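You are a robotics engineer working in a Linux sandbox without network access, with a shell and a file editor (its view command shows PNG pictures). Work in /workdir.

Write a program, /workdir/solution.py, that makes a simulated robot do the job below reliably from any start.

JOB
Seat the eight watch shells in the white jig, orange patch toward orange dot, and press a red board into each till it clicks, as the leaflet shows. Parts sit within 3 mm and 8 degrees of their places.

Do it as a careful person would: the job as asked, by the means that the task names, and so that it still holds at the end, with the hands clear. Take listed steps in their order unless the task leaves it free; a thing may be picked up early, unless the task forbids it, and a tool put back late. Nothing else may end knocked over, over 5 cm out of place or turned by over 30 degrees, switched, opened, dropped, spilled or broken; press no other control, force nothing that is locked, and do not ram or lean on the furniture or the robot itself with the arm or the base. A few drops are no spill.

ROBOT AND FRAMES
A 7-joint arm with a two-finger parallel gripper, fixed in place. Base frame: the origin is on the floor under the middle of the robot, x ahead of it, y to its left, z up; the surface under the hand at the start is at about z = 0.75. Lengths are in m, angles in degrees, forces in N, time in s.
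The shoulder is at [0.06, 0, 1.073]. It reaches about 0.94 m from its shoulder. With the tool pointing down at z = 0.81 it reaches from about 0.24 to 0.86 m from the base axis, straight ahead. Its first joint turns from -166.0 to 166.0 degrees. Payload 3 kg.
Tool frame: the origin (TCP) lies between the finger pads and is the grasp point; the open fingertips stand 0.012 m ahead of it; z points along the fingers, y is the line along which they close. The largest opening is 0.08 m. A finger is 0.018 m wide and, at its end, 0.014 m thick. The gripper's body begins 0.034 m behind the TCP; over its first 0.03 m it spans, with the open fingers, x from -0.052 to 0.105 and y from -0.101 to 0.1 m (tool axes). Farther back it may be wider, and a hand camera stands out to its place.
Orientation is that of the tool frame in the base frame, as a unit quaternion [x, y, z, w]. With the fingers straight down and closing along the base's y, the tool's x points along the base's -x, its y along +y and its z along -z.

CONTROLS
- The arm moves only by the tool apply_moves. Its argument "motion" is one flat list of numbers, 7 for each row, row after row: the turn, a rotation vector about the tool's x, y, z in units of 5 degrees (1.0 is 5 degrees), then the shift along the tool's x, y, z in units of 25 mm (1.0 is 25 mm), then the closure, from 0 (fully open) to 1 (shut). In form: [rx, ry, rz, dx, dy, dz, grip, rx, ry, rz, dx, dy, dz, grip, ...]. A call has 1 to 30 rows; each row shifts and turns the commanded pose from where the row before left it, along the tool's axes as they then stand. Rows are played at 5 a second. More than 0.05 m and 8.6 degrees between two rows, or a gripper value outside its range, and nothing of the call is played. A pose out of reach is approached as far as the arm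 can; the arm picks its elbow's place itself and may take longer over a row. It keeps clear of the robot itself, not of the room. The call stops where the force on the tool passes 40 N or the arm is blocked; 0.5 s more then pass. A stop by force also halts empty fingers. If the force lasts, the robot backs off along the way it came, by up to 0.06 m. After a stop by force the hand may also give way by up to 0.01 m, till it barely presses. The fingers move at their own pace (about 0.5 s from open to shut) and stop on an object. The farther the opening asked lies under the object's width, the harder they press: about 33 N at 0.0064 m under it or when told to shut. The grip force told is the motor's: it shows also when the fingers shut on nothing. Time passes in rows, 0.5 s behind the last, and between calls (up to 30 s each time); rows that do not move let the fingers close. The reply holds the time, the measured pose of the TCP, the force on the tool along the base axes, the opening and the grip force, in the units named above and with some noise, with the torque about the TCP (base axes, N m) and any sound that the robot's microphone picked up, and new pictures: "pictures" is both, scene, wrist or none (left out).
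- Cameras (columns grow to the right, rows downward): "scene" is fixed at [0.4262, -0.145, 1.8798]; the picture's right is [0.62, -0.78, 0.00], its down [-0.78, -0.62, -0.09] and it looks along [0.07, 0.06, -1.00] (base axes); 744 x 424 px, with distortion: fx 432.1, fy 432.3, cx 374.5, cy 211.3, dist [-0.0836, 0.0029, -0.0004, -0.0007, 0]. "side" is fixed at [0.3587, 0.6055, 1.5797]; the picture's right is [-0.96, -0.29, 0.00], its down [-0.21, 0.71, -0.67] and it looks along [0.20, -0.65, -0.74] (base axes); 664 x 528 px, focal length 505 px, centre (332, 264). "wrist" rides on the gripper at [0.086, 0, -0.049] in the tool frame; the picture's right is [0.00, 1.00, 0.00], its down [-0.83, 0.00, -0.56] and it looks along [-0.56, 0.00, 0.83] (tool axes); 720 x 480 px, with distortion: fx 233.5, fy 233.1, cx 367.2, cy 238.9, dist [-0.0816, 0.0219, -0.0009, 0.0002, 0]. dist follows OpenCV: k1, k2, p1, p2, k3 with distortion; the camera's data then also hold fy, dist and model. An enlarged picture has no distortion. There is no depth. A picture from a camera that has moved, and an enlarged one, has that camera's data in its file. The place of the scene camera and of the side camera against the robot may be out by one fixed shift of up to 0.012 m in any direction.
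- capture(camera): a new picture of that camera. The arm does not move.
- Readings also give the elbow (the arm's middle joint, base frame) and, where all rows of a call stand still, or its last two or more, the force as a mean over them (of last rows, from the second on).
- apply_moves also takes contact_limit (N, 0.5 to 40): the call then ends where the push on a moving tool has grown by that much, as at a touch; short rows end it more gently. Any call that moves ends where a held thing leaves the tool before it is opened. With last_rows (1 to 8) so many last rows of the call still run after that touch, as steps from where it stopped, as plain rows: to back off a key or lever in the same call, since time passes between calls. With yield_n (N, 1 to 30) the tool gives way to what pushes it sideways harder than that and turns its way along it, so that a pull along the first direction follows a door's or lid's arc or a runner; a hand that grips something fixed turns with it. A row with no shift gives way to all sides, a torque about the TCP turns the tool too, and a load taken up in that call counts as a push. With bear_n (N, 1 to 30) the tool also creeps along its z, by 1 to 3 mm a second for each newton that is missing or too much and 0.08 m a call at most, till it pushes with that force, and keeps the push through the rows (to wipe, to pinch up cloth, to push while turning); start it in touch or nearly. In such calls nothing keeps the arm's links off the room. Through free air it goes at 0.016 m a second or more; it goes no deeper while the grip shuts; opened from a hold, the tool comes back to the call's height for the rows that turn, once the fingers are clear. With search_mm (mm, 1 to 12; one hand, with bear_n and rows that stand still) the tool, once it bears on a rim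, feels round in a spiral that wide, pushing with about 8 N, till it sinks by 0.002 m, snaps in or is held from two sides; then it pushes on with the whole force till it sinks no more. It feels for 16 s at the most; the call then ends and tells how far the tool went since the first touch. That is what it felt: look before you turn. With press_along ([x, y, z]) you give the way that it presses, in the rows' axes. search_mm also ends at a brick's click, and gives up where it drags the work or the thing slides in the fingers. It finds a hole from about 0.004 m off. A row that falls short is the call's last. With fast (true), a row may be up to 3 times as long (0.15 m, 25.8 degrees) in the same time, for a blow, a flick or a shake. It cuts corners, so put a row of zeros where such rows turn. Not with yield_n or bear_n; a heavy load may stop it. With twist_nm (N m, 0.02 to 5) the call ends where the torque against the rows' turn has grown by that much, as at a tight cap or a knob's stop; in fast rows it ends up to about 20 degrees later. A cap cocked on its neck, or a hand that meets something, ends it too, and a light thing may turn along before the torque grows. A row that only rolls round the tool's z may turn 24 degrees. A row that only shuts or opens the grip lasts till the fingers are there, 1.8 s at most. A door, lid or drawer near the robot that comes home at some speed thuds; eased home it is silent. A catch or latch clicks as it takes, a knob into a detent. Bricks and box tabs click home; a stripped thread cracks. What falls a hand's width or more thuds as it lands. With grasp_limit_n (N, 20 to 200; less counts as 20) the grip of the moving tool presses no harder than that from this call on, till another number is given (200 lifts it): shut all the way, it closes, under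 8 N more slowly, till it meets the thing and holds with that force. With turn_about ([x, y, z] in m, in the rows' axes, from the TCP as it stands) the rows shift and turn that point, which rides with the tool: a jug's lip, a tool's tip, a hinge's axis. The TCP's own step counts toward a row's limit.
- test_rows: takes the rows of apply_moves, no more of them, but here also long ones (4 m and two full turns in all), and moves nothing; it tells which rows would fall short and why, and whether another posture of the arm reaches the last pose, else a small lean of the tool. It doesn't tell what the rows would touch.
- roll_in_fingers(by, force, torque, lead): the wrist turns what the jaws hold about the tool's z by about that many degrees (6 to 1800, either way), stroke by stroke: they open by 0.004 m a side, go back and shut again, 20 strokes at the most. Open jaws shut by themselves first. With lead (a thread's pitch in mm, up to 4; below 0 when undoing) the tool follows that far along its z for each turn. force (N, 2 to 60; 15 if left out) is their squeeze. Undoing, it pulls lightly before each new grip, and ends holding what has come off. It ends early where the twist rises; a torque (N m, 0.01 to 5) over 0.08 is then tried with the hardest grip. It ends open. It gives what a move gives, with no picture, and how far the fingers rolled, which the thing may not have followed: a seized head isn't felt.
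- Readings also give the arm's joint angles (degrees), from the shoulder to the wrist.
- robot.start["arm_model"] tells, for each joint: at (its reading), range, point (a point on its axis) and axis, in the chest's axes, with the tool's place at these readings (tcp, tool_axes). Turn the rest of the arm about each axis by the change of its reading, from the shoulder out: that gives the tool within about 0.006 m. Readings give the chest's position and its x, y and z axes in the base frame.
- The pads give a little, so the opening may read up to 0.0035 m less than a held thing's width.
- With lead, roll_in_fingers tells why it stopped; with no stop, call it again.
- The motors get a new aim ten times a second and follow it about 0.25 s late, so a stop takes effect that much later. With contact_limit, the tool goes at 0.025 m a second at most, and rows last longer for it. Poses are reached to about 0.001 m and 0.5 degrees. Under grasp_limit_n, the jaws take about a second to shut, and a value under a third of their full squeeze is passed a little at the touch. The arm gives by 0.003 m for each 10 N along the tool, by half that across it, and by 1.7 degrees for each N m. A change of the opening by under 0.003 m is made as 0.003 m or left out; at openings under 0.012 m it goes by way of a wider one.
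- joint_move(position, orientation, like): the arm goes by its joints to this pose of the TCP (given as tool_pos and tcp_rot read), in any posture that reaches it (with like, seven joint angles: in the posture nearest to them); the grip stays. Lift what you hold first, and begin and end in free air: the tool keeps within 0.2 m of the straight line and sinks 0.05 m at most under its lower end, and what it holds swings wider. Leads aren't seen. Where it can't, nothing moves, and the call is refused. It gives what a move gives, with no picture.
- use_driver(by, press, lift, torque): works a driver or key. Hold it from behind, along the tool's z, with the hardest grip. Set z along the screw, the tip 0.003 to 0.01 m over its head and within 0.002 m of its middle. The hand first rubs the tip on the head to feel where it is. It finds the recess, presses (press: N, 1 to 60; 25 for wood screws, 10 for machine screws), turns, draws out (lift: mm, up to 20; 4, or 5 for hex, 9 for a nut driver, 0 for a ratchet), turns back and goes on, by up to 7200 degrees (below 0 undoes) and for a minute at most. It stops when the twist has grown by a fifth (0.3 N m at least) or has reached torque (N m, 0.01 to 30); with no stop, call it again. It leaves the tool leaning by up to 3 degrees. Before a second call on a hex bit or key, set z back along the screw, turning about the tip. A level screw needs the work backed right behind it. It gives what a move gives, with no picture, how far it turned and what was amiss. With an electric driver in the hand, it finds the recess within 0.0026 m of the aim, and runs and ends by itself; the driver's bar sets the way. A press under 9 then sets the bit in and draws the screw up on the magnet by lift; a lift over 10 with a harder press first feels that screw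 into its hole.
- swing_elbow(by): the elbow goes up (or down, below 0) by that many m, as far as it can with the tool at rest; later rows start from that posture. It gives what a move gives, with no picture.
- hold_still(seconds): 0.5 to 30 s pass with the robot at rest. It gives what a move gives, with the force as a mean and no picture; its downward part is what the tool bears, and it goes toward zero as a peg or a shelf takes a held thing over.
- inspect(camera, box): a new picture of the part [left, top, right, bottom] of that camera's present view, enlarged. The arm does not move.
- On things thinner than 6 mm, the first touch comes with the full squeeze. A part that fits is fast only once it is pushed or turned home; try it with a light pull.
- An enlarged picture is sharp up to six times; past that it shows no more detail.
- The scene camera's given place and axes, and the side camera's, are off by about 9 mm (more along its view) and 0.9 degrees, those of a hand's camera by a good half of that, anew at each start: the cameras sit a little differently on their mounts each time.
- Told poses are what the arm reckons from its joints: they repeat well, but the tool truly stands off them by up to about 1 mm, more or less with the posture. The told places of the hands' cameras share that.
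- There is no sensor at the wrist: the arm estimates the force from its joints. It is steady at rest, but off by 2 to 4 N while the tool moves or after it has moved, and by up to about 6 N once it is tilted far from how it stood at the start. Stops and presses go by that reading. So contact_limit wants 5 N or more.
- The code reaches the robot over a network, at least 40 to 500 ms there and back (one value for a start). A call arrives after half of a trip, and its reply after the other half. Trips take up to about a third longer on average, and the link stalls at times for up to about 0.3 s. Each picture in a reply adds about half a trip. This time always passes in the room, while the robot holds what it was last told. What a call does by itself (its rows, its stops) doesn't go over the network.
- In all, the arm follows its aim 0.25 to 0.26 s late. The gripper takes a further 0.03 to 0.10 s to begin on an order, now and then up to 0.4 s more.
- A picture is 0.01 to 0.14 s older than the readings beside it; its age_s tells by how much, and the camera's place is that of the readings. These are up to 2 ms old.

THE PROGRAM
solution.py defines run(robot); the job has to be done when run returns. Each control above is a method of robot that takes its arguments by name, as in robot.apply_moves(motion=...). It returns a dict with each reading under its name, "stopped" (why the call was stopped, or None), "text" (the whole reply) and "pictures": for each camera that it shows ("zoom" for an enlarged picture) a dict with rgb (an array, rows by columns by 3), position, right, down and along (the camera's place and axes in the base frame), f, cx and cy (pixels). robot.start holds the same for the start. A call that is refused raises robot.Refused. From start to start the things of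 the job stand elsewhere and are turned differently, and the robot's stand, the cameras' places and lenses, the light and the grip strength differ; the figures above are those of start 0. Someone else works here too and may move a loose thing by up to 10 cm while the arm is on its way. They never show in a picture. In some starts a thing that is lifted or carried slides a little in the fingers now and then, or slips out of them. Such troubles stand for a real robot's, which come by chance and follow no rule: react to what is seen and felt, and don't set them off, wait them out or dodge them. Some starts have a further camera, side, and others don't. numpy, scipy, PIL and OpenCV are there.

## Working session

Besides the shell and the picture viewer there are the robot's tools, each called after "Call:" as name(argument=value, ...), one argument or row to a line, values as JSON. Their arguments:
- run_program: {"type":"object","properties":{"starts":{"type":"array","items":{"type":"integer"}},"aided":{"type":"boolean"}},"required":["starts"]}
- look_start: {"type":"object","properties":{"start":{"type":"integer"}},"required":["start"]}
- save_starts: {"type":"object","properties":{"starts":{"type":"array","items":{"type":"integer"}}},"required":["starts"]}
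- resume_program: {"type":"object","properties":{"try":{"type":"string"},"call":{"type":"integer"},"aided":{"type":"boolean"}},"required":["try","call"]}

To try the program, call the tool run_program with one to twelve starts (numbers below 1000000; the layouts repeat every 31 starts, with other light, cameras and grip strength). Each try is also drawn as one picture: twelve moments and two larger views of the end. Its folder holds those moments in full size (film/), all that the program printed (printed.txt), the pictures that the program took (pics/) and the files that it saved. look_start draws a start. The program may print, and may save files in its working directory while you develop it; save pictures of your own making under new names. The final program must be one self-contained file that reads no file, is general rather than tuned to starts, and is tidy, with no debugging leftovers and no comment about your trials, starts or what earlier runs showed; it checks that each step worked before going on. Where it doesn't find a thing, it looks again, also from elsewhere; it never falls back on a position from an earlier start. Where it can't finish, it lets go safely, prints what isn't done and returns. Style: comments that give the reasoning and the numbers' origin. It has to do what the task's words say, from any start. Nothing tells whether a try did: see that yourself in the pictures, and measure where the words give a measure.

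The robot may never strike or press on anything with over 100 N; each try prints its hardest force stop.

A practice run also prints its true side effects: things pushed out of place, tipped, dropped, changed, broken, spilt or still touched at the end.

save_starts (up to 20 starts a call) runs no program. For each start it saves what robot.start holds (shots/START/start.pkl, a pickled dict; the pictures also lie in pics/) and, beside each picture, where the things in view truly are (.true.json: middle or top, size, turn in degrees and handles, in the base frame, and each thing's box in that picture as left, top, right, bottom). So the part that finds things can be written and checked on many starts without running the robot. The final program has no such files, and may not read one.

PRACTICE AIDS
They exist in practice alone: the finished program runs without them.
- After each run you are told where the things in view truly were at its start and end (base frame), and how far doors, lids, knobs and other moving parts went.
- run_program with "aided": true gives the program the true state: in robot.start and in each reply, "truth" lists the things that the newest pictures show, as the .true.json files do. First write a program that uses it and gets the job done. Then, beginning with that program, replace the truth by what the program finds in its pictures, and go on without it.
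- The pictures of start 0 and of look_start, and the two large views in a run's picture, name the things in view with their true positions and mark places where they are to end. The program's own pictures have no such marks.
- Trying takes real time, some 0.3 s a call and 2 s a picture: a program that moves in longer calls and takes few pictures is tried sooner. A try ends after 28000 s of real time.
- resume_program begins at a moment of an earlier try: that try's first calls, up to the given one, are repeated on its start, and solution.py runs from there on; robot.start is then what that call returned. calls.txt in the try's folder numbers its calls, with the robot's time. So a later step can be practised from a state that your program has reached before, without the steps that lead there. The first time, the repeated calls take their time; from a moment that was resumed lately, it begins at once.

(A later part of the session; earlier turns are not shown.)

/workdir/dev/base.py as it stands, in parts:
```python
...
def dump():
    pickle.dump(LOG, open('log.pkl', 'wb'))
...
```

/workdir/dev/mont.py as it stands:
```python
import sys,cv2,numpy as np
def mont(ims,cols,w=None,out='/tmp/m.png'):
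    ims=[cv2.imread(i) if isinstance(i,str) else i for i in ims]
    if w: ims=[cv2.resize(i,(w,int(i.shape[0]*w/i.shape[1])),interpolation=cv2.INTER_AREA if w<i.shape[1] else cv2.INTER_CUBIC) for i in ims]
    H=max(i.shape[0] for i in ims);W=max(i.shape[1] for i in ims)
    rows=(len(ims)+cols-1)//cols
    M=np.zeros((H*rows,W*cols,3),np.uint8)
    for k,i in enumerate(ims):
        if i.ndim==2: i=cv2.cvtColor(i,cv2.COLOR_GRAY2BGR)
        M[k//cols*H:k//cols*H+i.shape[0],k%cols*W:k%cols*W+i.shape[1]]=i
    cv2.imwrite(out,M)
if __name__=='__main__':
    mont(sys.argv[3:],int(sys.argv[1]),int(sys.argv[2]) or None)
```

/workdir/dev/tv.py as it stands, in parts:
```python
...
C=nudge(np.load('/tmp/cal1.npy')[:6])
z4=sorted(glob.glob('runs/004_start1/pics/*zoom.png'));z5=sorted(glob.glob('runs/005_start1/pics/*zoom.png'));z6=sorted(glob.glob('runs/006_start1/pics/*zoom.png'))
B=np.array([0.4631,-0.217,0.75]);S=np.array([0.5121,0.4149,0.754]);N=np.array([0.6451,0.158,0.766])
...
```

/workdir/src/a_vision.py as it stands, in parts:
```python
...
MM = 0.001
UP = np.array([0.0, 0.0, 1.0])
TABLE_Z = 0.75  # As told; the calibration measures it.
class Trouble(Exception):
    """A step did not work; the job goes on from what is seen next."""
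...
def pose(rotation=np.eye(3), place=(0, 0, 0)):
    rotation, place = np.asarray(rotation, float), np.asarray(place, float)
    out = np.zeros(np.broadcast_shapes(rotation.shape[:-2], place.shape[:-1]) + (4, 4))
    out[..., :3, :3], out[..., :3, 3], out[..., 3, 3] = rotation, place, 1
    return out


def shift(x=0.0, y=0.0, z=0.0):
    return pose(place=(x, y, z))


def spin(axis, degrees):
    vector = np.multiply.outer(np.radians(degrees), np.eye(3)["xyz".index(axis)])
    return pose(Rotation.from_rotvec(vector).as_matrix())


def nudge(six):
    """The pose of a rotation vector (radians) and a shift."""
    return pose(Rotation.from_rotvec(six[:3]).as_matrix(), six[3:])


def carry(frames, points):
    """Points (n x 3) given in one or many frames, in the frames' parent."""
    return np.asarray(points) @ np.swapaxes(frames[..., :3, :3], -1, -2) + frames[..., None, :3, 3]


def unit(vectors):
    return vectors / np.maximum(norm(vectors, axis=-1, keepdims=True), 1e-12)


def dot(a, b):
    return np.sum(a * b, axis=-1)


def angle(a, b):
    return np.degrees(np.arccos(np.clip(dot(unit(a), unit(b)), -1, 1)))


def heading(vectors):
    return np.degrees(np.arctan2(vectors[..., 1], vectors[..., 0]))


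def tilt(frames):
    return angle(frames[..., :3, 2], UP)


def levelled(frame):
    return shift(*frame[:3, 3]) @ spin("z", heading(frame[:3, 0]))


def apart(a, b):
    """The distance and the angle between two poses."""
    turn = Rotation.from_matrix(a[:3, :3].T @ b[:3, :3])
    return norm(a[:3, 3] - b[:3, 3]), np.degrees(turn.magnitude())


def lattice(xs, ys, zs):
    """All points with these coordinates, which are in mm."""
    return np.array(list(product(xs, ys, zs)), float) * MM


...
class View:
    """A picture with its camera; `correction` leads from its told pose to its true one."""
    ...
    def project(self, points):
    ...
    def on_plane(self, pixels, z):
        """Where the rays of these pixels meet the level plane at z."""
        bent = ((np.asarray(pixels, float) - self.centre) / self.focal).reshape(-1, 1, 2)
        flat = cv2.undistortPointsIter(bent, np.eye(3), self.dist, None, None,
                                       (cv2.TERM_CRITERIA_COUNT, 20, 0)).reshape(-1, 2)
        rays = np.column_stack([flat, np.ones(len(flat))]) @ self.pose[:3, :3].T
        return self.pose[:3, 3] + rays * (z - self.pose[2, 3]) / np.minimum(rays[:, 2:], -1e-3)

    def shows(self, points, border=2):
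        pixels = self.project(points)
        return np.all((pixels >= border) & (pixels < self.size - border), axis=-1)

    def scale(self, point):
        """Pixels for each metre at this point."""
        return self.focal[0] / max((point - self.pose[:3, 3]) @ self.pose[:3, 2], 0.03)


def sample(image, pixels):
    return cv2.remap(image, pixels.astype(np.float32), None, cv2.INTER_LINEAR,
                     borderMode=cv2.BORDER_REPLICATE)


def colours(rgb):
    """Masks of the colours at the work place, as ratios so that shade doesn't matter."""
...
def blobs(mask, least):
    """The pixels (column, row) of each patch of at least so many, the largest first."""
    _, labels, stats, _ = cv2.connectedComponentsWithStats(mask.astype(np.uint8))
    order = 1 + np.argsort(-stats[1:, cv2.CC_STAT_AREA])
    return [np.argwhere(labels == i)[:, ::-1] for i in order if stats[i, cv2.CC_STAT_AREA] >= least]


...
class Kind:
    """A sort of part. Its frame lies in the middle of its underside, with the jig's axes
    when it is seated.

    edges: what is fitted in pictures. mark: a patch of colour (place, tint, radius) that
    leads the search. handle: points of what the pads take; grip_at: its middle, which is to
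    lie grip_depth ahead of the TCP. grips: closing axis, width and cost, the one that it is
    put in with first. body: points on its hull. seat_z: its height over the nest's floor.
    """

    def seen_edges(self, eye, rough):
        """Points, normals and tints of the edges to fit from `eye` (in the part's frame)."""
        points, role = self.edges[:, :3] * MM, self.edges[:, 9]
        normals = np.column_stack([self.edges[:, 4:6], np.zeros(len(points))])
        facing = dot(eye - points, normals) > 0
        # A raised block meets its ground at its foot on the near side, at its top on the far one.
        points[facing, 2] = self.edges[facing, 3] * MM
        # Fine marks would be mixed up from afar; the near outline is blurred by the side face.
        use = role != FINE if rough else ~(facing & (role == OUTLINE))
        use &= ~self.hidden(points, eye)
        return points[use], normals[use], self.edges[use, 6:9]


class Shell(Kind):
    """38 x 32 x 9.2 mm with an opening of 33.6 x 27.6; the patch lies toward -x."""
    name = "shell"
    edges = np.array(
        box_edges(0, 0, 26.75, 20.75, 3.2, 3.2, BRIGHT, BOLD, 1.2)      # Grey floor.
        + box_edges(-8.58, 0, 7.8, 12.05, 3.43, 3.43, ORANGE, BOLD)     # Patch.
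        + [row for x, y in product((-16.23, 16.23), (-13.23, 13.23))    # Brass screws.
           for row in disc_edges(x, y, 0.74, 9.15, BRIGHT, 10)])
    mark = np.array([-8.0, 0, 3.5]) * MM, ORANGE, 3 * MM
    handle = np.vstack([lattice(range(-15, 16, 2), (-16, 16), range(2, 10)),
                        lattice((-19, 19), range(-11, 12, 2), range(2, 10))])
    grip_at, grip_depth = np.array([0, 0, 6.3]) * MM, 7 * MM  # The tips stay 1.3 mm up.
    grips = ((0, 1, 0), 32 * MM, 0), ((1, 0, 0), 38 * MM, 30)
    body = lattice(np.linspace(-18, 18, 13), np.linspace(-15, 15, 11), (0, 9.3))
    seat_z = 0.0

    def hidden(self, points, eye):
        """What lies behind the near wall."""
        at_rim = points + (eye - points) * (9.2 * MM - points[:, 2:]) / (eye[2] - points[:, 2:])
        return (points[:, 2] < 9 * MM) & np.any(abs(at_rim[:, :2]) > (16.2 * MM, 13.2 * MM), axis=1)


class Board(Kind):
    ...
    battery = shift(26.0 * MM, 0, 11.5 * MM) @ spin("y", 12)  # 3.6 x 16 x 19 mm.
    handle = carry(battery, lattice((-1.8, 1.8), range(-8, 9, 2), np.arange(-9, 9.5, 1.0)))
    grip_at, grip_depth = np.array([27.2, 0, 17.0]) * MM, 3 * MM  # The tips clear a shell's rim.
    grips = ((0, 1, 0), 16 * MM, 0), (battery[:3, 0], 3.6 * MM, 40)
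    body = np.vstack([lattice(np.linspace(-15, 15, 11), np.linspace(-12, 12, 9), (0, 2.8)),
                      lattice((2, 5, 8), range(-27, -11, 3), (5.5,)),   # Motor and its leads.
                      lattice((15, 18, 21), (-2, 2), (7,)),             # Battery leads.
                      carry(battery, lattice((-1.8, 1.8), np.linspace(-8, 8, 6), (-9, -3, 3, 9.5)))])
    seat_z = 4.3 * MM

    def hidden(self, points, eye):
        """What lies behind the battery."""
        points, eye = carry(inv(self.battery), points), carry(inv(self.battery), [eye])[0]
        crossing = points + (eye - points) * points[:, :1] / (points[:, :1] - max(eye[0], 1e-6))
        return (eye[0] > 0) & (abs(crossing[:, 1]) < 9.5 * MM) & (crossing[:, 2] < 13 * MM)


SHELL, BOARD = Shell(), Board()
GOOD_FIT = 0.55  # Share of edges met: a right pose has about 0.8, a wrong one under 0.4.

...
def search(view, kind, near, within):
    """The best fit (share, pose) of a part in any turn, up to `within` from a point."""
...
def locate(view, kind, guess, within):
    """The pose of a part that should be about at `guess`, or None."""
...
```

```bash
cd /workdir && head -62 runs/007_start1/printed.txt; cat runs/006_start1/pics/004_zoom.json; ls runs/006_start1/pics | head -5;  cat runs/006_start1/pics/003_wrist.json
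```

```text
hover [ 0.  0. 50.] err [ 0.4 -0.8 -0.1] [-0.24 -0.08 -0.  ] [19.2, 14.1, -13.9, 128.7, 5.2, 37.7, 91.6] [-0.8, 0.5, -0.2] 
down [0. 0. 0.] err [0.5 0.1 0.1] [-0.24 -0.08  0.16] [18.4, 20.3, -12.5, 128.8, 7.9, 31.5, 89.7] [-0.1, -0.6, 0.3] 
still [0. 0. 0.] err [0.3 0.  0.2] [-0.24 -0.08  0.16] [18.4, 20.3, -12.5, 128.9, 7.9, 31.4, 89.7] [-0.3, -0.4, 0.0] 
still [0. 0. 0.] err [0.3 0.  0.2] [-0.24 -0.08  0.16] [18.4, 20.3, -12.5, 128.9, 7.9, 31.4, 89.7] [-0.3, -0.4, -0.1] 
still [0. 0. 0.] err [0.3 0.  0.2] [-0.24 -0.08  0.16] [18.4, 20.3, -12.5, 128.9, 7.9, 31.4, 89.7] [-0.2, -0.4, 0.0] 
x [0.3 0.  0. ] err [0.  0.  0.2] [-0.24 -0.08  0.16] [18.4, 20.3, -12.5, 128.9, 7.9, 31.4, 89.7] [-0.2, -0.5, 0.0] 
x [0.6 0.  0. ] err [ 0.6 -0.4  0.2] [-0.24 -0.08  0.16] [18.3, 20.4, -12.5, 128.7, 7.9, 31.5, 89.6] [-1.2, -0.2, -0.5] 
x [0.9 0.  0. ] err [ 0.2 -0.4  0.2] [-0.24 -0.08  0.16] [18.3, 20.4, -12.5, 128.7, 7.9, 31.5, 89.6] [-1.3, -0.1, -0.5] 
x [1.2 0.  0. ] err [ 0.  -0.4  0.2] [-0.24 -0.08  0.16] [18.3, 20.4, -12.5, 128.7, 7.9, 31.5, 89.6] [-1.2, -0.2, -0.5] 
x [1.5 0.  0. ] err [-0.3 -0.4  0.2] [-0.24 -0.08  0.16] [18.3, 20.4, -12.5, 128.7, 7.9, 31.5, 89.6] [-1.2, -0.1, -0.5] 
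x [1.8 0.  0. ] err [ 0.3 -0.5  0.4] [-0.24 -0.08  0.16] [18.2, 20.5, -12.5, 128.5, 7.9, 31.6, 89.6] [-1.3, 0.1, -1.1] 
x [2.1 0.  0. ] err [0.3 0.2 0.4] [-0.24 -0.08  0.16] [18.3, 20.5, -12.5, 128.4, 7.9, 31.6, 89.7] [-0.8, 1.4, -0.9] 
x [2.4 0.  0. ] err [0.  0.1 0.4] [-0.24 -0.08  0.16] [18.3, 20.5, -12.5, 128.4, 7.9, 31.6, 89.7] [-0.8, 1.4, -0.9] 
x [2.1 0.  0. ] err [0.3 0.1 0.4] [-0.24 -0.08  0.16] [18.3, 20.5, -12.5, 128.4, 7.9, 31.6, 89.7] [-0.7, 1.4, -0.9] 
x [1.8 0.  0. ] err [0.6 0.1 0.4] [-0.24 -0.08  0.16] [18.3, 20.5, -12.5, 128.4, 7.9, 31.6, 89.7] [-0.8, 1.4, -0.8] 
x [1.5 0.  0. ] err [0.9 0.1 0.4] [-0.24 -0.08  0.16] [18.3, 20.5, -12.5, 128.4, 7.9, 31.6, 89.7] [-0.7, 1.4, -0.9] 
x [1.2 0.  0. ] err [-0.3 -0.4  0.3] [-0.24 -0.08  0.16] [18.3, 20.4, -12.5, 128.7, 7.9, 31.5, 89.6] [-0.3, 0.6, -0.2] 
x [0.9 0.  0. ] err [ 0.1 -0.3  0.4] [-0.24 -0.08  0.16] [18.3, 20.4, -12.5, 128.7, 7.9, 31.5, 89.6] [-0.4, 0.6, -0.2] 
x [0.6 0.  0. ] err [ 0.4 -0.4  0.4] [-0.24 -0.08  0.16] [18.3, 20.4, -12.5, 128.7, 7.9, 31.5, 89.6] [-0.4, 0.6, -0.2] 
x [0.3 0.  0. ] err [ 0.7 -0.3  0.4] [-0.24 -0.08  0.16] [18.3, 20.4, -12.5, 128.7, 7.9, 31.5, 89.6] [-0.4, 0.6, -0.2] 
x [0. 0. 0.] err [0.1 0.4 0.2] [-0.24 -0.08  0.16] [18.4, 20.3, -12.5, 128.9, 7.9, 31.4, 89.7] [-0.4, 0.0, -0.9] 
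y [0.  0.3 0. ] err [ 0.2 -0.   0.3] [-0.24 -0.08  0.16] [18.4, 20.3, -12.5, 128.9, 7.9, 31.4, 89.7] [-0.4, 0.0, -0.9] 
y [0.  0.6 0. ] err [ 0.2 -0.3  0.3] [-0.24 -0.08  0.16] [18.4, 20.3, -12.5, 128.9, 7.9, 31.4, 89.7] [-0.4, -0.1, -0.9] 
y [0.  0.9 0. ] err [ 0.2 -0.6  0.3] [-0.24 -0.08  0.16] [18.4, 20.3, -12.5, 128.9, 7.9, 31.4, 89.7] [-0.3, -0.1, -0.9] 
y [0.  1.2 0. ] err [0.6 0.  0.3] [-0.24 -0.08  0.16] [18.4, 20.3, -12.5, 128.8, 7.9, 31.5, 89.8] [-0.4, -0.3, -1.4] 
y [0.  1.5 0. ] err [ 0.6 -0.4  0.3] [-0.24 -0.08  0.16] [18.4, 20.3, -12.5, 128.8, 7.9, 31.5, 89.8] [-0.5, -0.3, -1.5] 
y [0.  1.8 0. ] err [ 0.6 -0.7  0.3] [-0.24 -0.08  0.16] [18.4, 20.3, -12.5, 128.8, 7.9, 31.5, 89.8] [-0.5, -0.3, -1.4] 
y [0.  2.1 0. ] err [0.2 0.5 0.2] [-0.24 -0.08  0.16] [18.6, 20.3, -12.5, 128.9, 7.8, 31.4, 90.0] [-0.9, -0.6, -0.1] 
y [0.  2.4 0. ] err [0.2 0.2 0.3] [-0.24 -0.08  0.16] [18.5, 20.3, -12.5, 128.9, 7.8, 31.5, 90.0] [-0.8, -0.6, -0.1] 
y [0.  2.1 0. ] err [0.2 0.5 0.3] [-0.24 -0.08  0.16] [18.5, 20.3, -12.5, 128.9, 7.8, 31.5, 90.0] [-0.9, -0.7, -0.1] 
y [0.  1.8 0. ] err [-0.3 -0.3  0.2] [-0.24 -0.08  0.16] [18.5, 20.2, -12.5, 129.0, 7.9, 31.4, 89.9] [-0.5, -0.2, -0.4] 
y [0.  1.5 0. ] err [-0.2  0.1  0.3] [-0.24 -0.08  0.16] [18.5, 20.2, -12.5, 129.0, 7.8, 31.4, 89.9] [-0.4, -0.2, -0.3] 
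y [0.  1.2 0. ] err [0.4 0.3 0.3] [-0.24 -0.08  0.16] [18.5, 20.3, -12.5, 128.9, 7.9, 31.5, 89.8] [-0.8, 0.1, -0.5] 
y [0.  0.9 0. ] err [0.4 0.5 0.3] [-0.24 -0.08  0.16] [18.5, 20.3, -12.5, 128.8, 7.9, 31.5, 89.8] [-0.8, 0.1, -0.5] 
y [0.  0.6 0. ] err [-0.1 -0.1  0.4] [-0.24 -0.08  0.16] [18.4, 20.2, -12.5, 129.0, 7.9, 31.4, 89.7] [-0.6, 0.2, 0.0] 
y [0.  0.3 0. ] err [0.  0.3 0.4] [-0.24 -0.08  0.16] [18.4, 20.2, -12.5, 129.0, 7.9, 31.4, 89.8] [-0.7, 0.1, 0.0] 
y [0. 0. 0.] err [0.9 0.1 0.4] [-0.24 -0.08  0.16] [18.3, 20.3, -12.5, 128.8, 7.9, 31.5, 89.7] [-0.2, 0.6, -0.8] 
up [ 0.  0. 15.] err [ 0.4  0.1 -0.4] [-0.24 -0.08  0.16] [18.7, 18.4, -13.0, 128.9, 7.1, 33.3, 90.3] [0.5, -0.9, -0.9] 
dn [0. 0. 0.] err [0.5 0.1 0.7] [-0.24 -0.08  0.16] [18.4, 20.2, -12.6, 128.9, 7.9, 31.5, 89.7] [0.1, 0.9, -0.4] 
up [ 0.  0. 15.] err [ 0.1 -0.2  0. ] [-0.24 -0.08  0.16] [18.7, 18.3, -13.1, 129.0, 7.0, 33.3, 90.3] [0.1, 1.4, -0.7] 
dn [0. 0. 0.] err [0.5 0.3 0.5] [-0.24 -0.08  0.16] [18.4, 20.2, -12.6, 128.9, 7.9, 31.5, 89.7] [-0.4, -0.1, 1.2] 
up [ 0.  0. 15.] err [0.2 0.3 0.2] [-0.24 -0.08  0.16] [18.8, 18.3, -13.1, 129.0, 7.0, 33.3, 90.3] [-0.2, 0.7, -0.5] 
dn [0. 0. 0.] err [ 0.1 -0.2  0.4] [-0.24 -0.08  0.16] [18.4, 20.2, -12.6, 128.9, 7.9, 31.4, 89.6] [1.0, -0.3, 1.3] 
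up [ 0.3  0.  15. ] err [-0.6 -0.4 -0.4] [-0.24 -0.08  0.16] [18.8, 18.3, -13.1, 129.1, 7.1, 33.2, 90.2] [-0.9, 0.0, -1.1] 
dn [0.3 0.  0. ] err [ 0.2 -0.1  0.9] [-0.24 -0.08  0.16] [18.4, 20.2, -12.6, 128.8, 7.9, 31.5, 89.6] [0.0, 0.0, 1.8] 
up [ 0.6  0.  15. ] err [-0.4 -0.2  0.4] [-0.24 -0.08  0.16] [18.8, 18.3, -13.1, 129.0, 7.1, 33.3, 90.2] [1.4, 0.1, -1.7] 
dn [0.6 0.  0. ] err [0.5 0.  0.4] [-0.24 -0.08  0.16] [18.4, 20.4, -12.6, 128.7, 8.0, 31.5, 89.6] [-0.4, 1.2, 1.9] 
up [-0.3  0.  15. ] err [-0.1 -0.1  0.3] [-0.24 -0.08  0.16] [18.8, 18.3, -13.2, 129.1, 7.1, 33.3, 90.2] [-1.3, -0.2, 0.0] 
dn [-0.3  0.   0. ] err [0.3 0.2 0.3] [-0.24 -0.08  0.16] [18.5, 20.2, -12.7, 128.9, 8.0, 31.5, 89.6] [-0.4, -0.3, 0.8] 
z1 [ 0.  0. -1.] err [-0.1  0.2  0.6] [-0.24 -0.08  0.16] [18.5, 20.3, -12.6, 128.9, 8.0, 31.3, 89.6] [-1.1, 0.9, 1.0] 
z1 [ 0.  0. -2.] err [-0.1  0.3  0.5] [-0.24 -0.08  0.16] [18.5, 20.5, -12.6, 128.9, 8.1, 31.2, 89.6] [-1.3, 1.1, 0.5] 
z1 [ 0.  0. -3.] err [0.  0.3 0.7] [-0.24 -0.08  0.16] [18.4, 20.6, -12.6, 128.9, 8.1, 31.1, 89.5] [-1.7, 1.6, 0.9] 
z1 [ 0.  0. -4.] err [-0.1  0.2  0.2] [-0.24 -0.08  0.16] [18.4, 20.7, -12.5, 128.9, 8.2, 31.0, 89.5] [-2.0, 1.4, 0.8] 
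z1 [ 0.  0. -5.] err [0.  0.1 0.4] [-0.24 -0.08  0.16] [18.4, 20.9, -12.5, 128.9, 8.2, 30.8, 89.5] [-1.4, 1.7, 1.7] 
z1 [ 0.  0. -6.] err [-0.1  0.3  0.5] [-0.24 -0.08  0.16] [18.4, 21.0, -12.4, 128.9, 8.3, 30.7, 89.4] [-0.6, 1.1, 1.7] 
z1 [ 0.  0. -7.] err [0.  0.2 0.5] [-0.24 -0.08  0.16] [18.3, 21.1, -12.4, 128.9, 8.3, 30.6, 89.4] [-0.9, 1.4, 1.9] 
z1 [ 0.  0. -8.] err [-0.1  0.3  0.4] [-0.24 -0.08  0.16] [18.3, 21.3, -12.4, 128.9, 8.4, 30.5, 89.3] [-0.2, 1.3, 1.3] 
z1 [ 0.  0. -9.] err [-0.1  0.3  0.4] [-0.24 -0.08  0.16] [18.3, 21.4, -12.3, 128.9, 8.5, 30.4, 89.3] [0.3, 0.9, 1.7] 
z1 [  0.   0. -10.] err [-0.1  0.2  0.4] [-0.24 -0.08  0.16] [18.3, 21.6, -12.3, 128.8, 8.5, 30.2, 89.2] [0.0, 0.8, 0.9] 
z1 [  0.   0. -11.] err [-0.1  0.3  0.3] [-0.24 -0.08  0.16] [18.2, 21.7, -12.3, 128.8, 8.6, 30.1, 89.2] [0.1, 0.2, 1.2] 
z1 [  0.   0. -12.] err [0.  0.2 0.1] [-0.24 -0.08  0.16] [18.2, 21.8, -12.2, 128.8, 8.6, 30.0, 89.2] [0.3, 0.1, 1.4] 
z3 [  0.   0. -15.] err [-0.1  0.2  0.4] [-0.24 -0.08  0.16] [18.1, 22.2, -12.1, 128.8, 8.8, 29.7, 89.0] [-0.5, 0.1, 0.3] 
{"position": [0.5457, 0.4921, 0.872], "right": [0.9183, -0.3959, -0.0007], "down": [-0.3268, -0.759, 0.5631], "along": [-0.2235, -0.5169, -0.8264], "f": 892.5, "cx": 384.5, "cy": 267.7, "age_s": 0.119}000_scene.json
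000_scene.png
000_side.json
000_side.png
000_wrist.jsoncat: runs/006_start1/pics/003_wrist.json: No such file or directory
```

```bash
cd /workdir && ls runs/005_start1/pics/*.png | tr '\n' ' ' | sed 's#runs/005_start1/pics/##g'; python3 dev/mont.py 3 640 $(ls runs/005_start1/pics/*zoom.png | sed -n 7,12p)
```

```text
000_scene.png 000_side.png 000_wrist.png 002_wrist.png 003_zoom.png 006_wrist.png 007_zoom.png 009_wrist.png 011_zoom.png 013_wrist.png 014_zoom.png 017_wrist.png 018_zoom.png 021_wrist.png 022_zoom.png 024_wrist.png 026_zoom.png 027_wrist.png 028_zoom.png 029_zoom.png 032_zoom.png 034_wrist.png 035_zoom.png 037_zoom.png 040_wrist.png 041_zoom.png 044_wrist.png 045_zoom.png 047_wrist.png 048_zoom.png 051_wrist.png 052_zoom.png 057_wrist.png 058_zoom.png 059_wrist.png 061_zoom.png 063_wrist.png 064_zoom.png 
```

View /tmp/m.png

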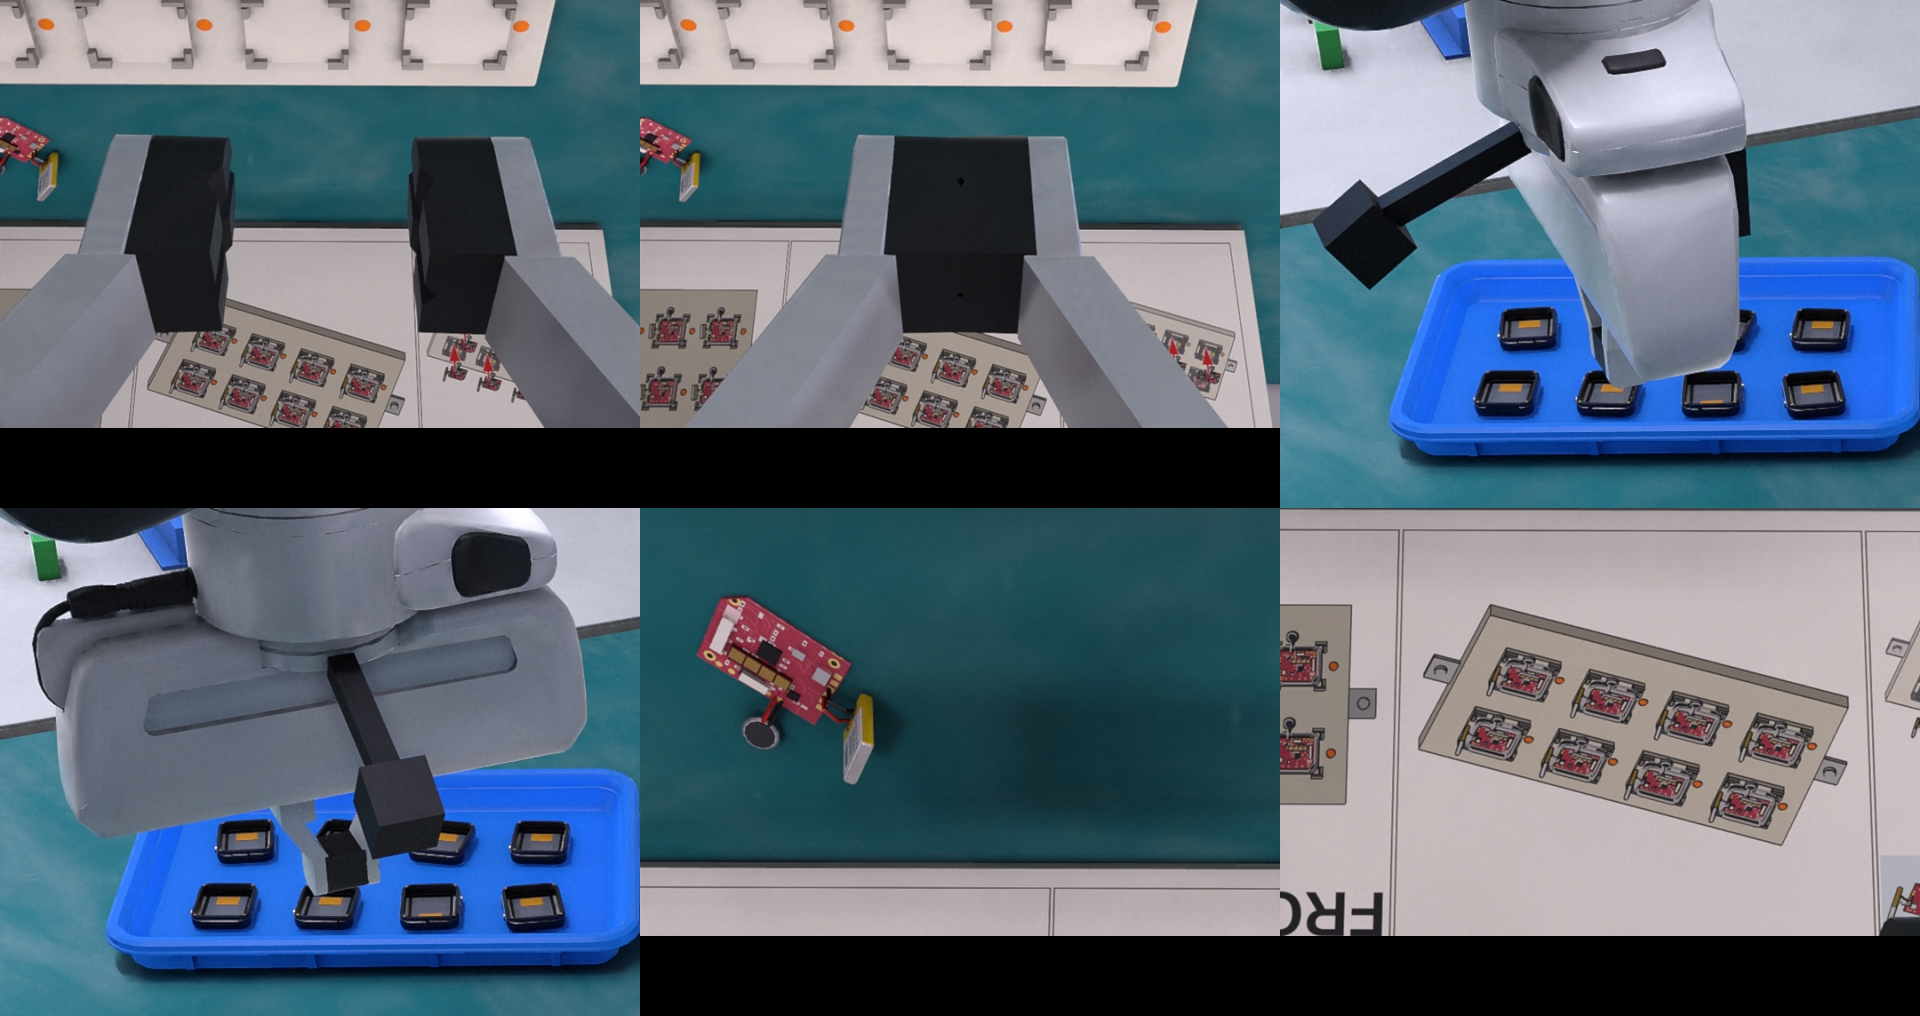

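```bash
cd /workdir && cat > src/b_arm.py <<'E'


# ---------------------------------------------------------------- the arm

SHOULDER = np.array([0.06, 0.0, 1.073])
DOWN = spin("y", 180)  # The fingers point down and the camera is on the side of -x.
FULL_OPENING = 0.08
TIP = 0.012            # From the TCP to the fingertips.
GRIP_FORCE = 20        # The least there is.
TOUCH_FORCE = 9        # Well over the force reading's error of 4 N.


def ramp(values):
    return np.maximum(values, 0)


def posture(tools):
    """With the elbow up: the reach to spare and the wrist's three joint angles.
    The lengths are those of robot.start["arm_model"]."""
    upper_arm, forearm_length, kink, offset, hand = 0.3266, 0.3928, np.radians(12.1), 0.088, 0.207
    x, y, z = (tools[..., :3, i] for i in range(3))
    knuckle = tools[..., :3, 3] - hand * z - SHOULDER
    forearm = unit(knuckle)
    for _ in range(6):  # The forearm's line and the wrist's place depend on each other.
        aside = unit(forearm - dot(forearm, z)[..., None] * z)
        wrist = knuckle - offset * aside
        span, out = norm(wrist, axis=-1), unit(wrist * (1, 1, 0))
        cosine = (span ** 2 + forearm_length ** 2 - upper_arm ** 2) / (2 * span * forearm_length)
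        slope = (np.arcsin(wrist[..., 2] / span) - np.arccos(np.clip(cosine, -1, 1)) - kink)[..., None]
        forearm = out * np.cos(slope) + UP * np.sin(slope)
    return (upper_arm + forearm_length - span, angle(np.cross(forearm, z), np.cross(UP, out)),
            angle(forearm, z), np.degrees(np.arctan2(dot(aside, y), -dot(aside, x))))


def overtwist(twist):
    """How far the last joint would pass its range, -209 to 119; the elbow then has to help."""
    return ramp(abs(twist + 45) - 164)


def strain(tools):
    """How awkward these poses are for the arm; infinite out of reach, and where the wrist
    is so nearly straight that it might flip over."""
    spare, roll, bend, twist = posture(tools)
    cost = (1500 * ramp(0.025 - spare) + 1.5 * ramp(22 - bend) + 0.3 * ramp(roll - 45)
            + 1.5 * overtwist(twist))
    return np.where((spare > 0.002) & (bend > 11) & (roll < 100), cost, np.inf)


def lean_and_yaw(tool):
    """A tool's turn as a lean (rotation vector) that follows a turn about the vertical."""
    lean = unit(np.cross(-UP, tool[:3, 2])) * np.radians(angle(-UP, tool[:3, 2]))
    return lean, heading(-Rotation.from_rotvec(-lean).apply(tool[:3, 0]))


def wrapped(degrees):
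    return (degrees + 180) % 360 - 180


def line(a, b, step, whole_turns=0):
    """Poses on the straight way from a to b, each within a row's limits of the one before."""
    (lean_a, yaw_a), (lean_b, yaw_b) = lean_and_yaw(a), lean_and_yaw(b)
    turn = wrapped(yaw_b - yaw_a) + 360 * whole_turns
    count = 1 + int(max(apart(a, b)[0] / step, (abs(turn) + np.degrees(norm(lean_b - lean_a))) / 8))
    parts = np.arange(1, count + 1) / count
    leans = Rotation.from_rotvec(lean_a + np.outer(parts, lean_b - lean_a)).as_matrix()
    places = a[:3, 3] + np.outer(parts, b[:3, 3] - a[:3, 3])
    return list(pose(leans, places) @ spin("z", yaw_a + parts * turn) @ DOWN)


def finger_points(opening):
    """The fingers are 18 mm wide and 13.5 thick at the tips; behind the TCP they slant outward."""
    one = np.vstack([lattice(np.linspace(-9, 9, 7), np.linspace(0, 13.5 + 0.45 * ramp(-z), 6), [z])
                     for z in (12, 8, 4, 0, -6, -12, -20, -28)]) + (0, opening / 2, 0)
    return np.vstack([one, one * (1, -1, 1)])


HAND_POINTS = np.vstack([
    lattice(np.linspace(-21, 21, 8), np.linspace(-102, 102, 35), [-32]),    # Underside, 2 mm spare.
    lattice((-27, 27), np.linspace(-104, 104, 27), [-44]),
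    lattice((-34, 0, 34), np.linspace(-104, 104, 15), (-60, -100)),
    lattice([-54], np.linspace(-104, 104, 15), (-60, -100)),                # Cable.
    lattice(np.linspace(68, 107, 7), np.linspace(-17, 17, 6), (-34, -66)),  # Camera.
    lattice((-65, 0, 65), (-65, 0, 65), (-120, -200, -290))])               # Wrist.


class Arm:
    """Moves, grip and wrist camera, in poses of the base frame."""

    def __init__(self, robot):
        self.robot, self.reading = robot, robot.start
        self.aim = self.tool  # Rows go on from the commanded pose, so it is kept track of.
        self.closure = 1 - self.opening / FULL_OPENING
        self.heard = ""
        self.first_picture = robot.start["pictures"]["wrist"]
        self.mount = inv(self.tool) @ View(self.first_picture).told
        self.correction = np.eye(4)

    @property
    def tool(self):
        return pose(Rotation.from_quat(self.reading["tcp_rot"]).as_matrix(), self.reading["tool_pos"])

    @property
    def opening(self):
        return self.reading["gripper_width"]

    @property
    def holding(self):
        return self.closure == 1 and self.opening > 1.5 * MM

    def follow(self, poses, pressing=False, **options):
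        """Play rows through these poses; tells whether they ran to their end."""
        for first in range(0, len(poses), 30):
            batch, motion = poses[first:first + 30], []
            for a, b in zip([self.aim] + batch, batch):
                step = inv(a) @ b
                motion += [*Rotation.from_matrix(step[:3, :3]).as_rotvec(degrees=True) / 5,
                           *step[:3, 3] / 0.025, np.clip(self.closure, 0, 1)]
            self.reading = self.robot.apply_moves(motion=[float(v) for v in motion], **options)
            self.heard += str(self.reading.get("heard") or "")
            self.aim = batch[-1]
            if self.reading["stopped"]:
                self.aim = self.tool
                return False
            if not pressing:
                # The tool scatters by 0.3 mm round its aim, so one reading only counts for a
                # third; a larger gap is no scatter.
                gap = inv(self.aim) @ self.tool
                weight = 1 if norm(gap[:3, 3]) > 1.5 * MM else 1 / 3
                self.aim = self.aim @ nudge(
                    weight * np.r_[Rotation.from_matrix(gap[:3, :3]).as_rotvec(), gap[:3, 3]])
        return True

    def move(self, goal, step=0.012):
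        """A short, straight way through free air. The still row at its end steadies pictures."""
        self.run_through(line(self.aim, goal, step) + [goal])

    def run_through(self, poses):
        goal = poses[-1]
        for _ in range(3):
            if not self.follow(poses):
                raise Trouble(self.reading["stopped"])
            distance, turn = apart(self.tool, goal)
            if distance < 1.5 * MM and turn < 1.5:
                return
            poses = line(self.aim, goal, 0.012) + [goal]
        raise Trouble("the arm doesn't get to its place")

    def feel(self, goal, step=2 * MM, force=TOUCH_FORCE):
        """Go slowly until a touch; gives the way that was left."""
        self.follow(line(self.aim, goal, step), pressing=True, contact_limit=force)
        return apart(self.tool, goal)[0]

    def open(self, opening):
        self.closure = 1 - opening / FULL_OPENING
        self.follow([self.aim] * 3, pressing=True, grasp_limit_n=GRIP_FORCE)

    def whole_turns(self, goal):
        """The turn to add to the shortest one so that the last joint stays in its range."""
        swing = wrapped(heading(goal[:3, 3] - SHOULDER) - heading(self.aim[:3, 3] - SHOULDER))
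        turn = wrapped(lean_and_yaw(goal)[1] - lean_and_yaw(self.aim)[1])
        twist = self.reading["joint angles"][6]
        twist += wrapped(posture(self.aim)[3] - twist)
        twist += swing - turn + wrapped(posture(goal)[3] - (twist + swing - turn))
        return min((-1, 0, 1), key=lambda k: overtwist(twist - 360 * k) + 0.05 * abs(turn + 360 * k))

    def raise_elbow(self):
        """The arm leaves its elbow wherever a turn has put it, but `posture` counts on it up."""
        if abs(self.reading["joint angles"][2]) > 20:
            self.reading = self.robot.swing_elbow(by=0.3)
            self.aim = self.tool

    def unwind(self, goal):
        """Go by the joints to a pose near the start's height, in the usual posture."""
        like = [float(heading(goal[:3, 3] - SHOULDER)), -10, 0, 130, 0, 60, 0]
        self.reading = self.robot.joint_move(
            position=goal[:3, 3].tolist(), like=like,
            orientation=Rotation.from_matrix(goal[:3, :3]).as_quat().tolist())
        self.aim = self.tool

    def picture(self):
        return View(self.robot.capture(camera="wrist")["pictures"]["wrist"], self.correction)

    def close_up(self, point, radius):
        """An enlarged picture of what lies within `radius` of a point."""
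        view = View(self.first_picture)
        view.pose = self.tool @ self.mount @ self.correction
        # Pictures are 3 by 2, and a box under 120 x 80 pixels gains no detail.
        half = np.clip(radius * view.scale(point), 40, view.size[1] / 2) * np.array([1.5, 1])
        middle = np.clip(view.project(point), half, view.size - half)
        box = [int(v) for v in (*(middle - half), *(middle + half))]
        return View(self.robot.inspect(camera="wrist", box=box)["pictures"]["zoom"], self.correction)
E
cat > src/c_place.py <<'E'


# ---------------------------------------------------------------- the jig

# The jig's frame lies on its plate amid the nests; x points away from the dots, and y away
# from the robot. The nests are listed as they are filled: the far row first.
PLATE, NEST_FLOOR = 12 * MM, 4 * MM  # Heights over the table and over the plate.
NESTS = [shift(x * MM, y * MM, NEST_FLOOR) for y in (35, -35) for x in (-105, -35, 35, 105)]
DOTS = np.array([nest[:3, 3] - (29 * MM, 0, NEST_FLOOR) for nest in NESTS])
DOT_SIZE = 7 * MM


def spot_jig(view):
    """The rough pose of the jig in a picture, or None. Any two orange spots 70 mm apart are
    tried as neighbours in a row; the white plate and the dark round it settle which they are."""
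    masks = colours(view.rgb)
    spots = [view.on_plane([blob.mean(axis=0)], TABLE_Z + PLATE)[0]
             for blob in blobs(masks["orange"], 3)[:60]]
    plate = lattice(np.linspace(-142, 142, 20), (-75, -64, 0, 64), [0])
    beyond = lattice((-172, -160, 160, 172), (-70, -50, -30, 30, 50, 70), [0])
    best, least = None, 14  # Out of 18: eight dots, and ten for the plate.
    for a, b in permutations(spots, 2):
        if abs(norm(b - a) - 0.07) > 0.005:
            continue
        for first in DOTS:
            frame = shift(*a) @ spin("z", heading(b - a)) @ shift(*-first)
            gaps = norm(carry(frame, DOTS)[:, None] - spots, axis=2).min(axis=1)
            inner, outer = (sample(np.float32(masks["pale"]), view.project(carry(frame, points))[None])
                            for points in (plate, beyond))
            score = np.sum(ramp(1 - (gaps / 0.015) ** 2)) + 10 * (inner.mean() - outer.mean())
            if score > least:
                best, least = frame, score
    return best


def measure_dots(view, jig):
    """Each dot that is seen whole, as its number and the pixel of its middle."""
    grid = np.dstack(np.meshgrid(*[np.arange(-16, 16, 0.25) * MM] * 2, [0.0]))
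    eye, found = (inv(jig) @ view.pose)[:3, 3], []
    for number, place in enumerate(DOTS):
        points = carry(jig, place + grid)
        # Seen flatly from +x, a dot lies partly behind its nest.
        if eye[0] - place[0] > 0.6 * eye[2] or not view.shows(points).all():
            continue
        r, g, b = np.moveaxis(sample(view.rgb, view.project(points)), -1, 0)
        glow = np.where(g > b, r - b, 0)
        glow -= np.median(glow)
        for blob in blobs(glow > max(0.5 * glow.max(), 20), 200):
            patch = points[blob[:, 1], blob[:, 0]]
            short, long = 4 * np.sqrt(np.linalg.eigvalsh(np.cov(patch[:, :2].T)))
            if short > 0.9 * long and abs(long / DOT_SIZE - 1) < 0.15:
                found.append((number, view.project(patch.mean(axis=0))))
    return found


def dot_misses(view, jig, dots):
    """How far (mm, across the line of sight) measured dots lie from where they should."""
    places = carry(jig, DOTS)
    return np.ravel([(view.project(places[number]) - pixel) / view.scale(places[number]) / MM
                     for number, pixel in dots])


def calibrate(views, jig):
    """The camera's correction and the jig's pose that agree best with the dots in all views."""
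    sights = [(view, measure_dots(view, jig)) for view in views]

    def unpack(x):
        return (nudge(np.r_[np.radians(x[:3]), x[3:6] * MM]),
                jig @ shift(*x[6:9] * MM) @ spin("z", x[9]))

    def misses(x):
        correction, frame = unpack(x)
        for view in views:
            view.pose = view.told @ correction
        # The last term leans on the table's told height, which the views fix least well.
        return np.concatenate([dot_misses(view, frame, dots) for view, dots in sights]
                              + [x * 0.01, [(frame[2, 3] - PLATE - TABLE_Z) / MM]])

    fit = least_squares(misses, np.zeros(10), loss="soft_l1", f_scale=0.3)
    if sum(len(dots) >= 2 for _, dots in sights) < 4 or np.median(abs(fit.fun)) > 0.4:
        raise Trouble("the camera can't be calibrated on the dots")
    return unpack(fit.x)


# ---------------------------------------------------------------- the table

FINGER_ROW = 300  # The open fingers fill the wrist picture from here down.


@dataclass(eq=False)
class Part:
    kind: Kind
    pose: np.ndarray
    nest: int = None  # Where it sits; None while it is loose.
    clicked: bool = False

    @property
    def place(self):
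        return self.pose[:3, 3]

    @property
    def body(self):
        return carry(self.pose, self.kind.body)


class Terrain:
    """The heights of jig, tray, mat and leaflet, on a 1 mm grid in the jig's frame."""
    MIDDLE = np.array([800, 600])
    RESTS = lattice((-102, -34, 34, 102), (-47, 47), [12])  # The white blocks on the mat.

    def __init__(self, jig, views=()):
        self.jig, self.table = jig, jig[2, 3] - PLATE
        self.heights = np.full(2 * self.MIDDLE[::-1], self.table, np.float32)
        self.block(jig, 0, -4, 300, 160, 0)
        self.block(jig, 0, -4, 344, 26, -2)  # Tabs and bolts.
        for nest in NESTS:
            self.block(jig @ nest, 0, 0, 45, 39, 0)
            for x, y in product((-1, 1), repeat=2):  # Corner guides.
                self.block(jig @ nest, 18.2 * x, 18.2 * y, 8.5, 2.5, 3.5)
                self.block(jig @ nest, 21.2 * x, 15 * y, 2.5, 9, 3.5)
        self.blue, self.leaflet = [], None
        for view in views:
            masks = colours(cv2.GaussianBlur(view.rgb, (0, 0), 0.7))
            self.add_blue_things(view, masks)
            if self.leaflet is None:
                self.add_leaflet(view, masks)

    def cells(self, points):
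        cells = np.round(carry(inv(self.jig), points)[..., :2] / MM).astype(np.int32) + self.MIDDLE
        return np.clip(cells, 0, 2 * self.MIDDLE - 1).astype(np.int32)

    def under(self, points, heights=None):
        cells = self.cells(points)
        return (self.heights if heights is None else heights)[cells[..., 1], cells[..., 0]]

    def block(self, frame, x, y, length, width, top):
        """Add a box, given in mm in a level frame."""
        corners = carry(frame, lattice((x - length / 2, x + length / 2),
                                       (y - width / 2, y + width / 2), [top]))[[0, 1, 3, 2]]
        layer = cv2.fillConvexPoly(np.zeros_like(self.heights), self.cells(corners), corners[0, 2])
        np.maximum(self.heights, layer, out=self.heights)

    def add_blue_things(self, view, masks):
        """Tray and mat are both 280 x 200 mm; the mat is told by its rests."""
        for blob in blobs(masks["blue"][:FINGER_ROW + 20], 3000):
            outline = cv2.convexHull(blob.astype(np.int32))[:, 0]
            for top in (4, 25):  # The outline is the mat's top or the tray's rim.
                flat = view.on_plane(outline, self.table + top * MM)[:, :2]
                middle, sides, turn = cv2.minAreaRect(np.float32(flat))
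                frame = shift(*middle, self.table) @ spin("z", turn + 90 * (sides[1] > sides[0]))
                rests = carry(frame, np.vstack([self.RESTS + (0, y * MM, 0) for y in (-16, 0, 16)]))
                is_mat = sample(np.float32(masks["pale"]), view.project(rests)[None]).mean() > 0.6
                if (is_mat != (top == 4) or np.any(abs(np.sort(sides) - (0.2, 0.28)) > 0.015)
                        or any(apart(frame, other)[0] < 0.15 for other in self.blue)):
                    continue
                self.blue.append(frame)
                self.block(frame, 0, 0, 280, 200, 4)
                if is_mat:
                    for x, y, z in self.RESTS / MM:
                        self.block(frame, x, y, 14, 44, z)
                else:
                    for side in (-1, 1):
                        self.block(frame, 133 * side, 0, 16, 202, 25)
                        self.block(frame, 0, 93 * side, 282, 16, 25)

    def add_leaflet(self, view, masks):
        """The leaflet is the wide, pale thing behind the jig. Its foot is 420 mm long, and it
        rises by 265 mm over 146."""
        pixels = np.argwhere(masks["pale"][:FINGER_ROW])[:, ::-1]
        local = carry(inv(self.jig), view.on_plane(pixels, self.table))
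        behind = np.zeros(masks["pale"].shape, bool)
        # The jig ends 76 mm behind its middle, the table 400 behind and 600 beside it.
        behind[pixels[:, 1], pixels[:, 0]] = (abs(local[:, 1] - 0.22) < 0.125) & (abs(local[:, 0]) < 0.5)
        for blob in blobs(behind, 1000):
            points = view.on_plane(blob, self.table)
            left, right = (points[np.argmax(points @ self.jig[:3, :3] @ (side, -2, 0))] for side in (-1, 1))
            if abs(norm(right - left) - 0.42) < 0.06:
                frame = shift(*(left + right) / 2) @ spin("z", heading(right - left))
                width = 430 + abs(norm(right - left) / MM - 420)
                for y in range(0, 160, 4):
                    self.block(frame, 0, y, width, 4, min(8 + y * 265 / 146, 270))
                self.leaflet = carry(frame, np.vstack([lattice((-215, 215), [0], [0]),
                                                       lattice((215, -215), [146], [265])]))
                return

    def with_parts(self, parts):
        heights = self.heights.copy()
        brush = lattice((-1, 0, 1), (-1, 0, 1), [0])
        for part in parts:
            points = (part.body[:, None] + brush).reshape(-1, 3)
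            cells = self.cells(points)
            np.maximum.at(heights, (cells[:, 1], cells[:, 0]), points[:, 2])
        return heights

    def sightings(self, view):
        """What might be parts on the table, as kind and place: red patches and black ones."""
        soft = cv2.GaussianBlur(view.rgb, (0, 0), 0.7)[:FINGER_ROW]
        masks, brightness = colours(soft), soft.max(axis=2)
        table = blobs(masks["table"], 3000)
        if not table:
            return []
        allowed = cv2.fillConvexPoly(np.zeros(brightness.shape, np.uint8),
                                     cv2.convexHull(np.vstack(table).astype(np.int32)), 1)
        if self.leaflet is not None:  # It has parts printed on it.
            rim = np.linspace(self.leaflet, np.roll(self.leaflet, -1, axis=0), 12, axis=1)
            cv2.fillPoly(allowed, [view.project(rim.reshape(-1, 3)).astype(np.int32)], 0)
        dark = brightness < 0.55 * np.median(brightness[masks["table"]])
        found = []
        # The least areas (mm2) are a quarter of what such a part shows.
        for kind, mask, area in ((BOARD, masks["red"], 100), (SHELL, dark, 130)):
            joined = cv2.morphologyEx(mask * allowed, cv2.MORPH_CLOSE, np.ones((4, 4), np.uint8))
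            for blob in blobs(joined, 12):
                points = view.on_plane(blob, self.table + 8 * MM)
                if len(blob) < area * (view.scale(points[0]) * MM) ** 2:
                    continue
                # A long patch may be several parts that touch.
                way = np.linalg.eigh(np.cov(points.T))[1][:, -1]
                count = 1 + int(np.ptp(points @ way) / 0.06)
                if count <= 3:
                    found += [(kind, piece.mean(axis=0))
                              for piece in np.array_split(points[np.argsort(points @ way)], count)]
        return found

    def crowding(self, points, heights):
        """A cost for how little room these points have sideways; infinite where they touch.
        Heights are known to about 1.5 mm, so that much is let pass."""
        near = points[points[:, 2] < self.table + 0.28]
        ring = carry(spin("z", np.arange(0, 360, 45)), [(MM, 0, 0)])
        for room, cost in ((0, np.inf), (1, 110), (2, 45), (3, 15), (4.5, 5), (7, 2)):
            if np.any(self.under(near + room * ring, heights) > near[:, 2] + 1.5 * MM):
                return cost
        return 0


# ---------------------------------------------------------------- grips

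@dataclass(eq=False)
class Grip:
    tool: np.ndarray  # In the part's frame.
    held: np.ndarray  # The part in the tool's frame, once the jaws have squared it up.
    opening: float
    width: float
    cost: float


def make_grip(kind, square, width, pitch, roll, twist):
    """The grip that is turned so from the square one, or None if the fingers can't take it.
    A pitch (above 0 it lifts the camera) keeps the pads flat on the part; a roll or twist is
    for parts that can't be taken otherwise, and turns them as the jaws shut."""
    back = spin("y", pitch) @ shift(z=-kind.grip_depth)
    tool, squared = square @ spin("z", twist) @ spin("x", roll) @ back, square @ back
    lowest = kind.grip_at[2] + kind.grip_depth - TIP
    rise = shift(z=ramp(lowest - carry(squared, finger_points(width))[:, 2].min()))
    tool, squared = rise @ tool, rise @ squared
    x, y, z = carry(inv(tool), kind.handle).T
    between = (abs(x) < 9 * MM) & (z < TIP - MM)
    if not between.any():
        return None
    bite = TIP - z[between].min()
    opening = 2 * (abs(y[(abs(x) < 10 * MM) & (z < TIP + MM)]).max() + kind.play)
    x, y, z = carry(inv(tool), kind.body).T
    struck = (abs(x) < 10 * MM) & (abs(abs(y) - opening / 2 - 7 * MM) < 8 * MM) & (z < TIP)
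    if bite < 4.5 * MM or struck.any() or carry(squared, HAND_POINTS)[:, 2].min() < 3 * MM:
        return None
    cost = (0.4 * abs(pitch) + 1.2 * ramp(abs(pitch - 8) - 18) + 2.5 * abs(roll) + 1.5 * abs(twist)
            + 20 * (roll != 0 or twist != 0))
    return Grip(tool, inv(squared), opening, width, cost)


def all_grips(kind):
    grips = []
    for (axis, width, cost), side in product(kind.grips, (1, -1)):
        y = side * np.array(axis, float)
        z = unit(y[2] * y - UP)
        square = pose(np.column_stack([np.cross(y, z), y, z]), kind.grip_at)
        for turns in product(range(-18, 52, 6), (-16, -8, 0, 8, 16), (-24, -12, 0, 12, 24)):
            grip = make_grip(kind, square, width, *turns)
            if grip:
                grip.cost += cost if side == 1 else max(cost, 30)  # It will have to be taken anew.
                grips.append(grip)
    return grips


def cheapest(costs, further_cost):
    """The index with the least sum of both costs, and that sum. The further cost is slow to
    reckon, so it is asked for only while it can matter."""
    best, least = None, np.inf
    for index in np.argsort(costs):
        if costs[index] >= least:
            break
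        total = costs[index] + further_cost(index)
        if total < least:
            best, least = index, total
    return best, least
E
cat > src/d_job.py <<'E'


# ---------------------------------------------------------------- the job

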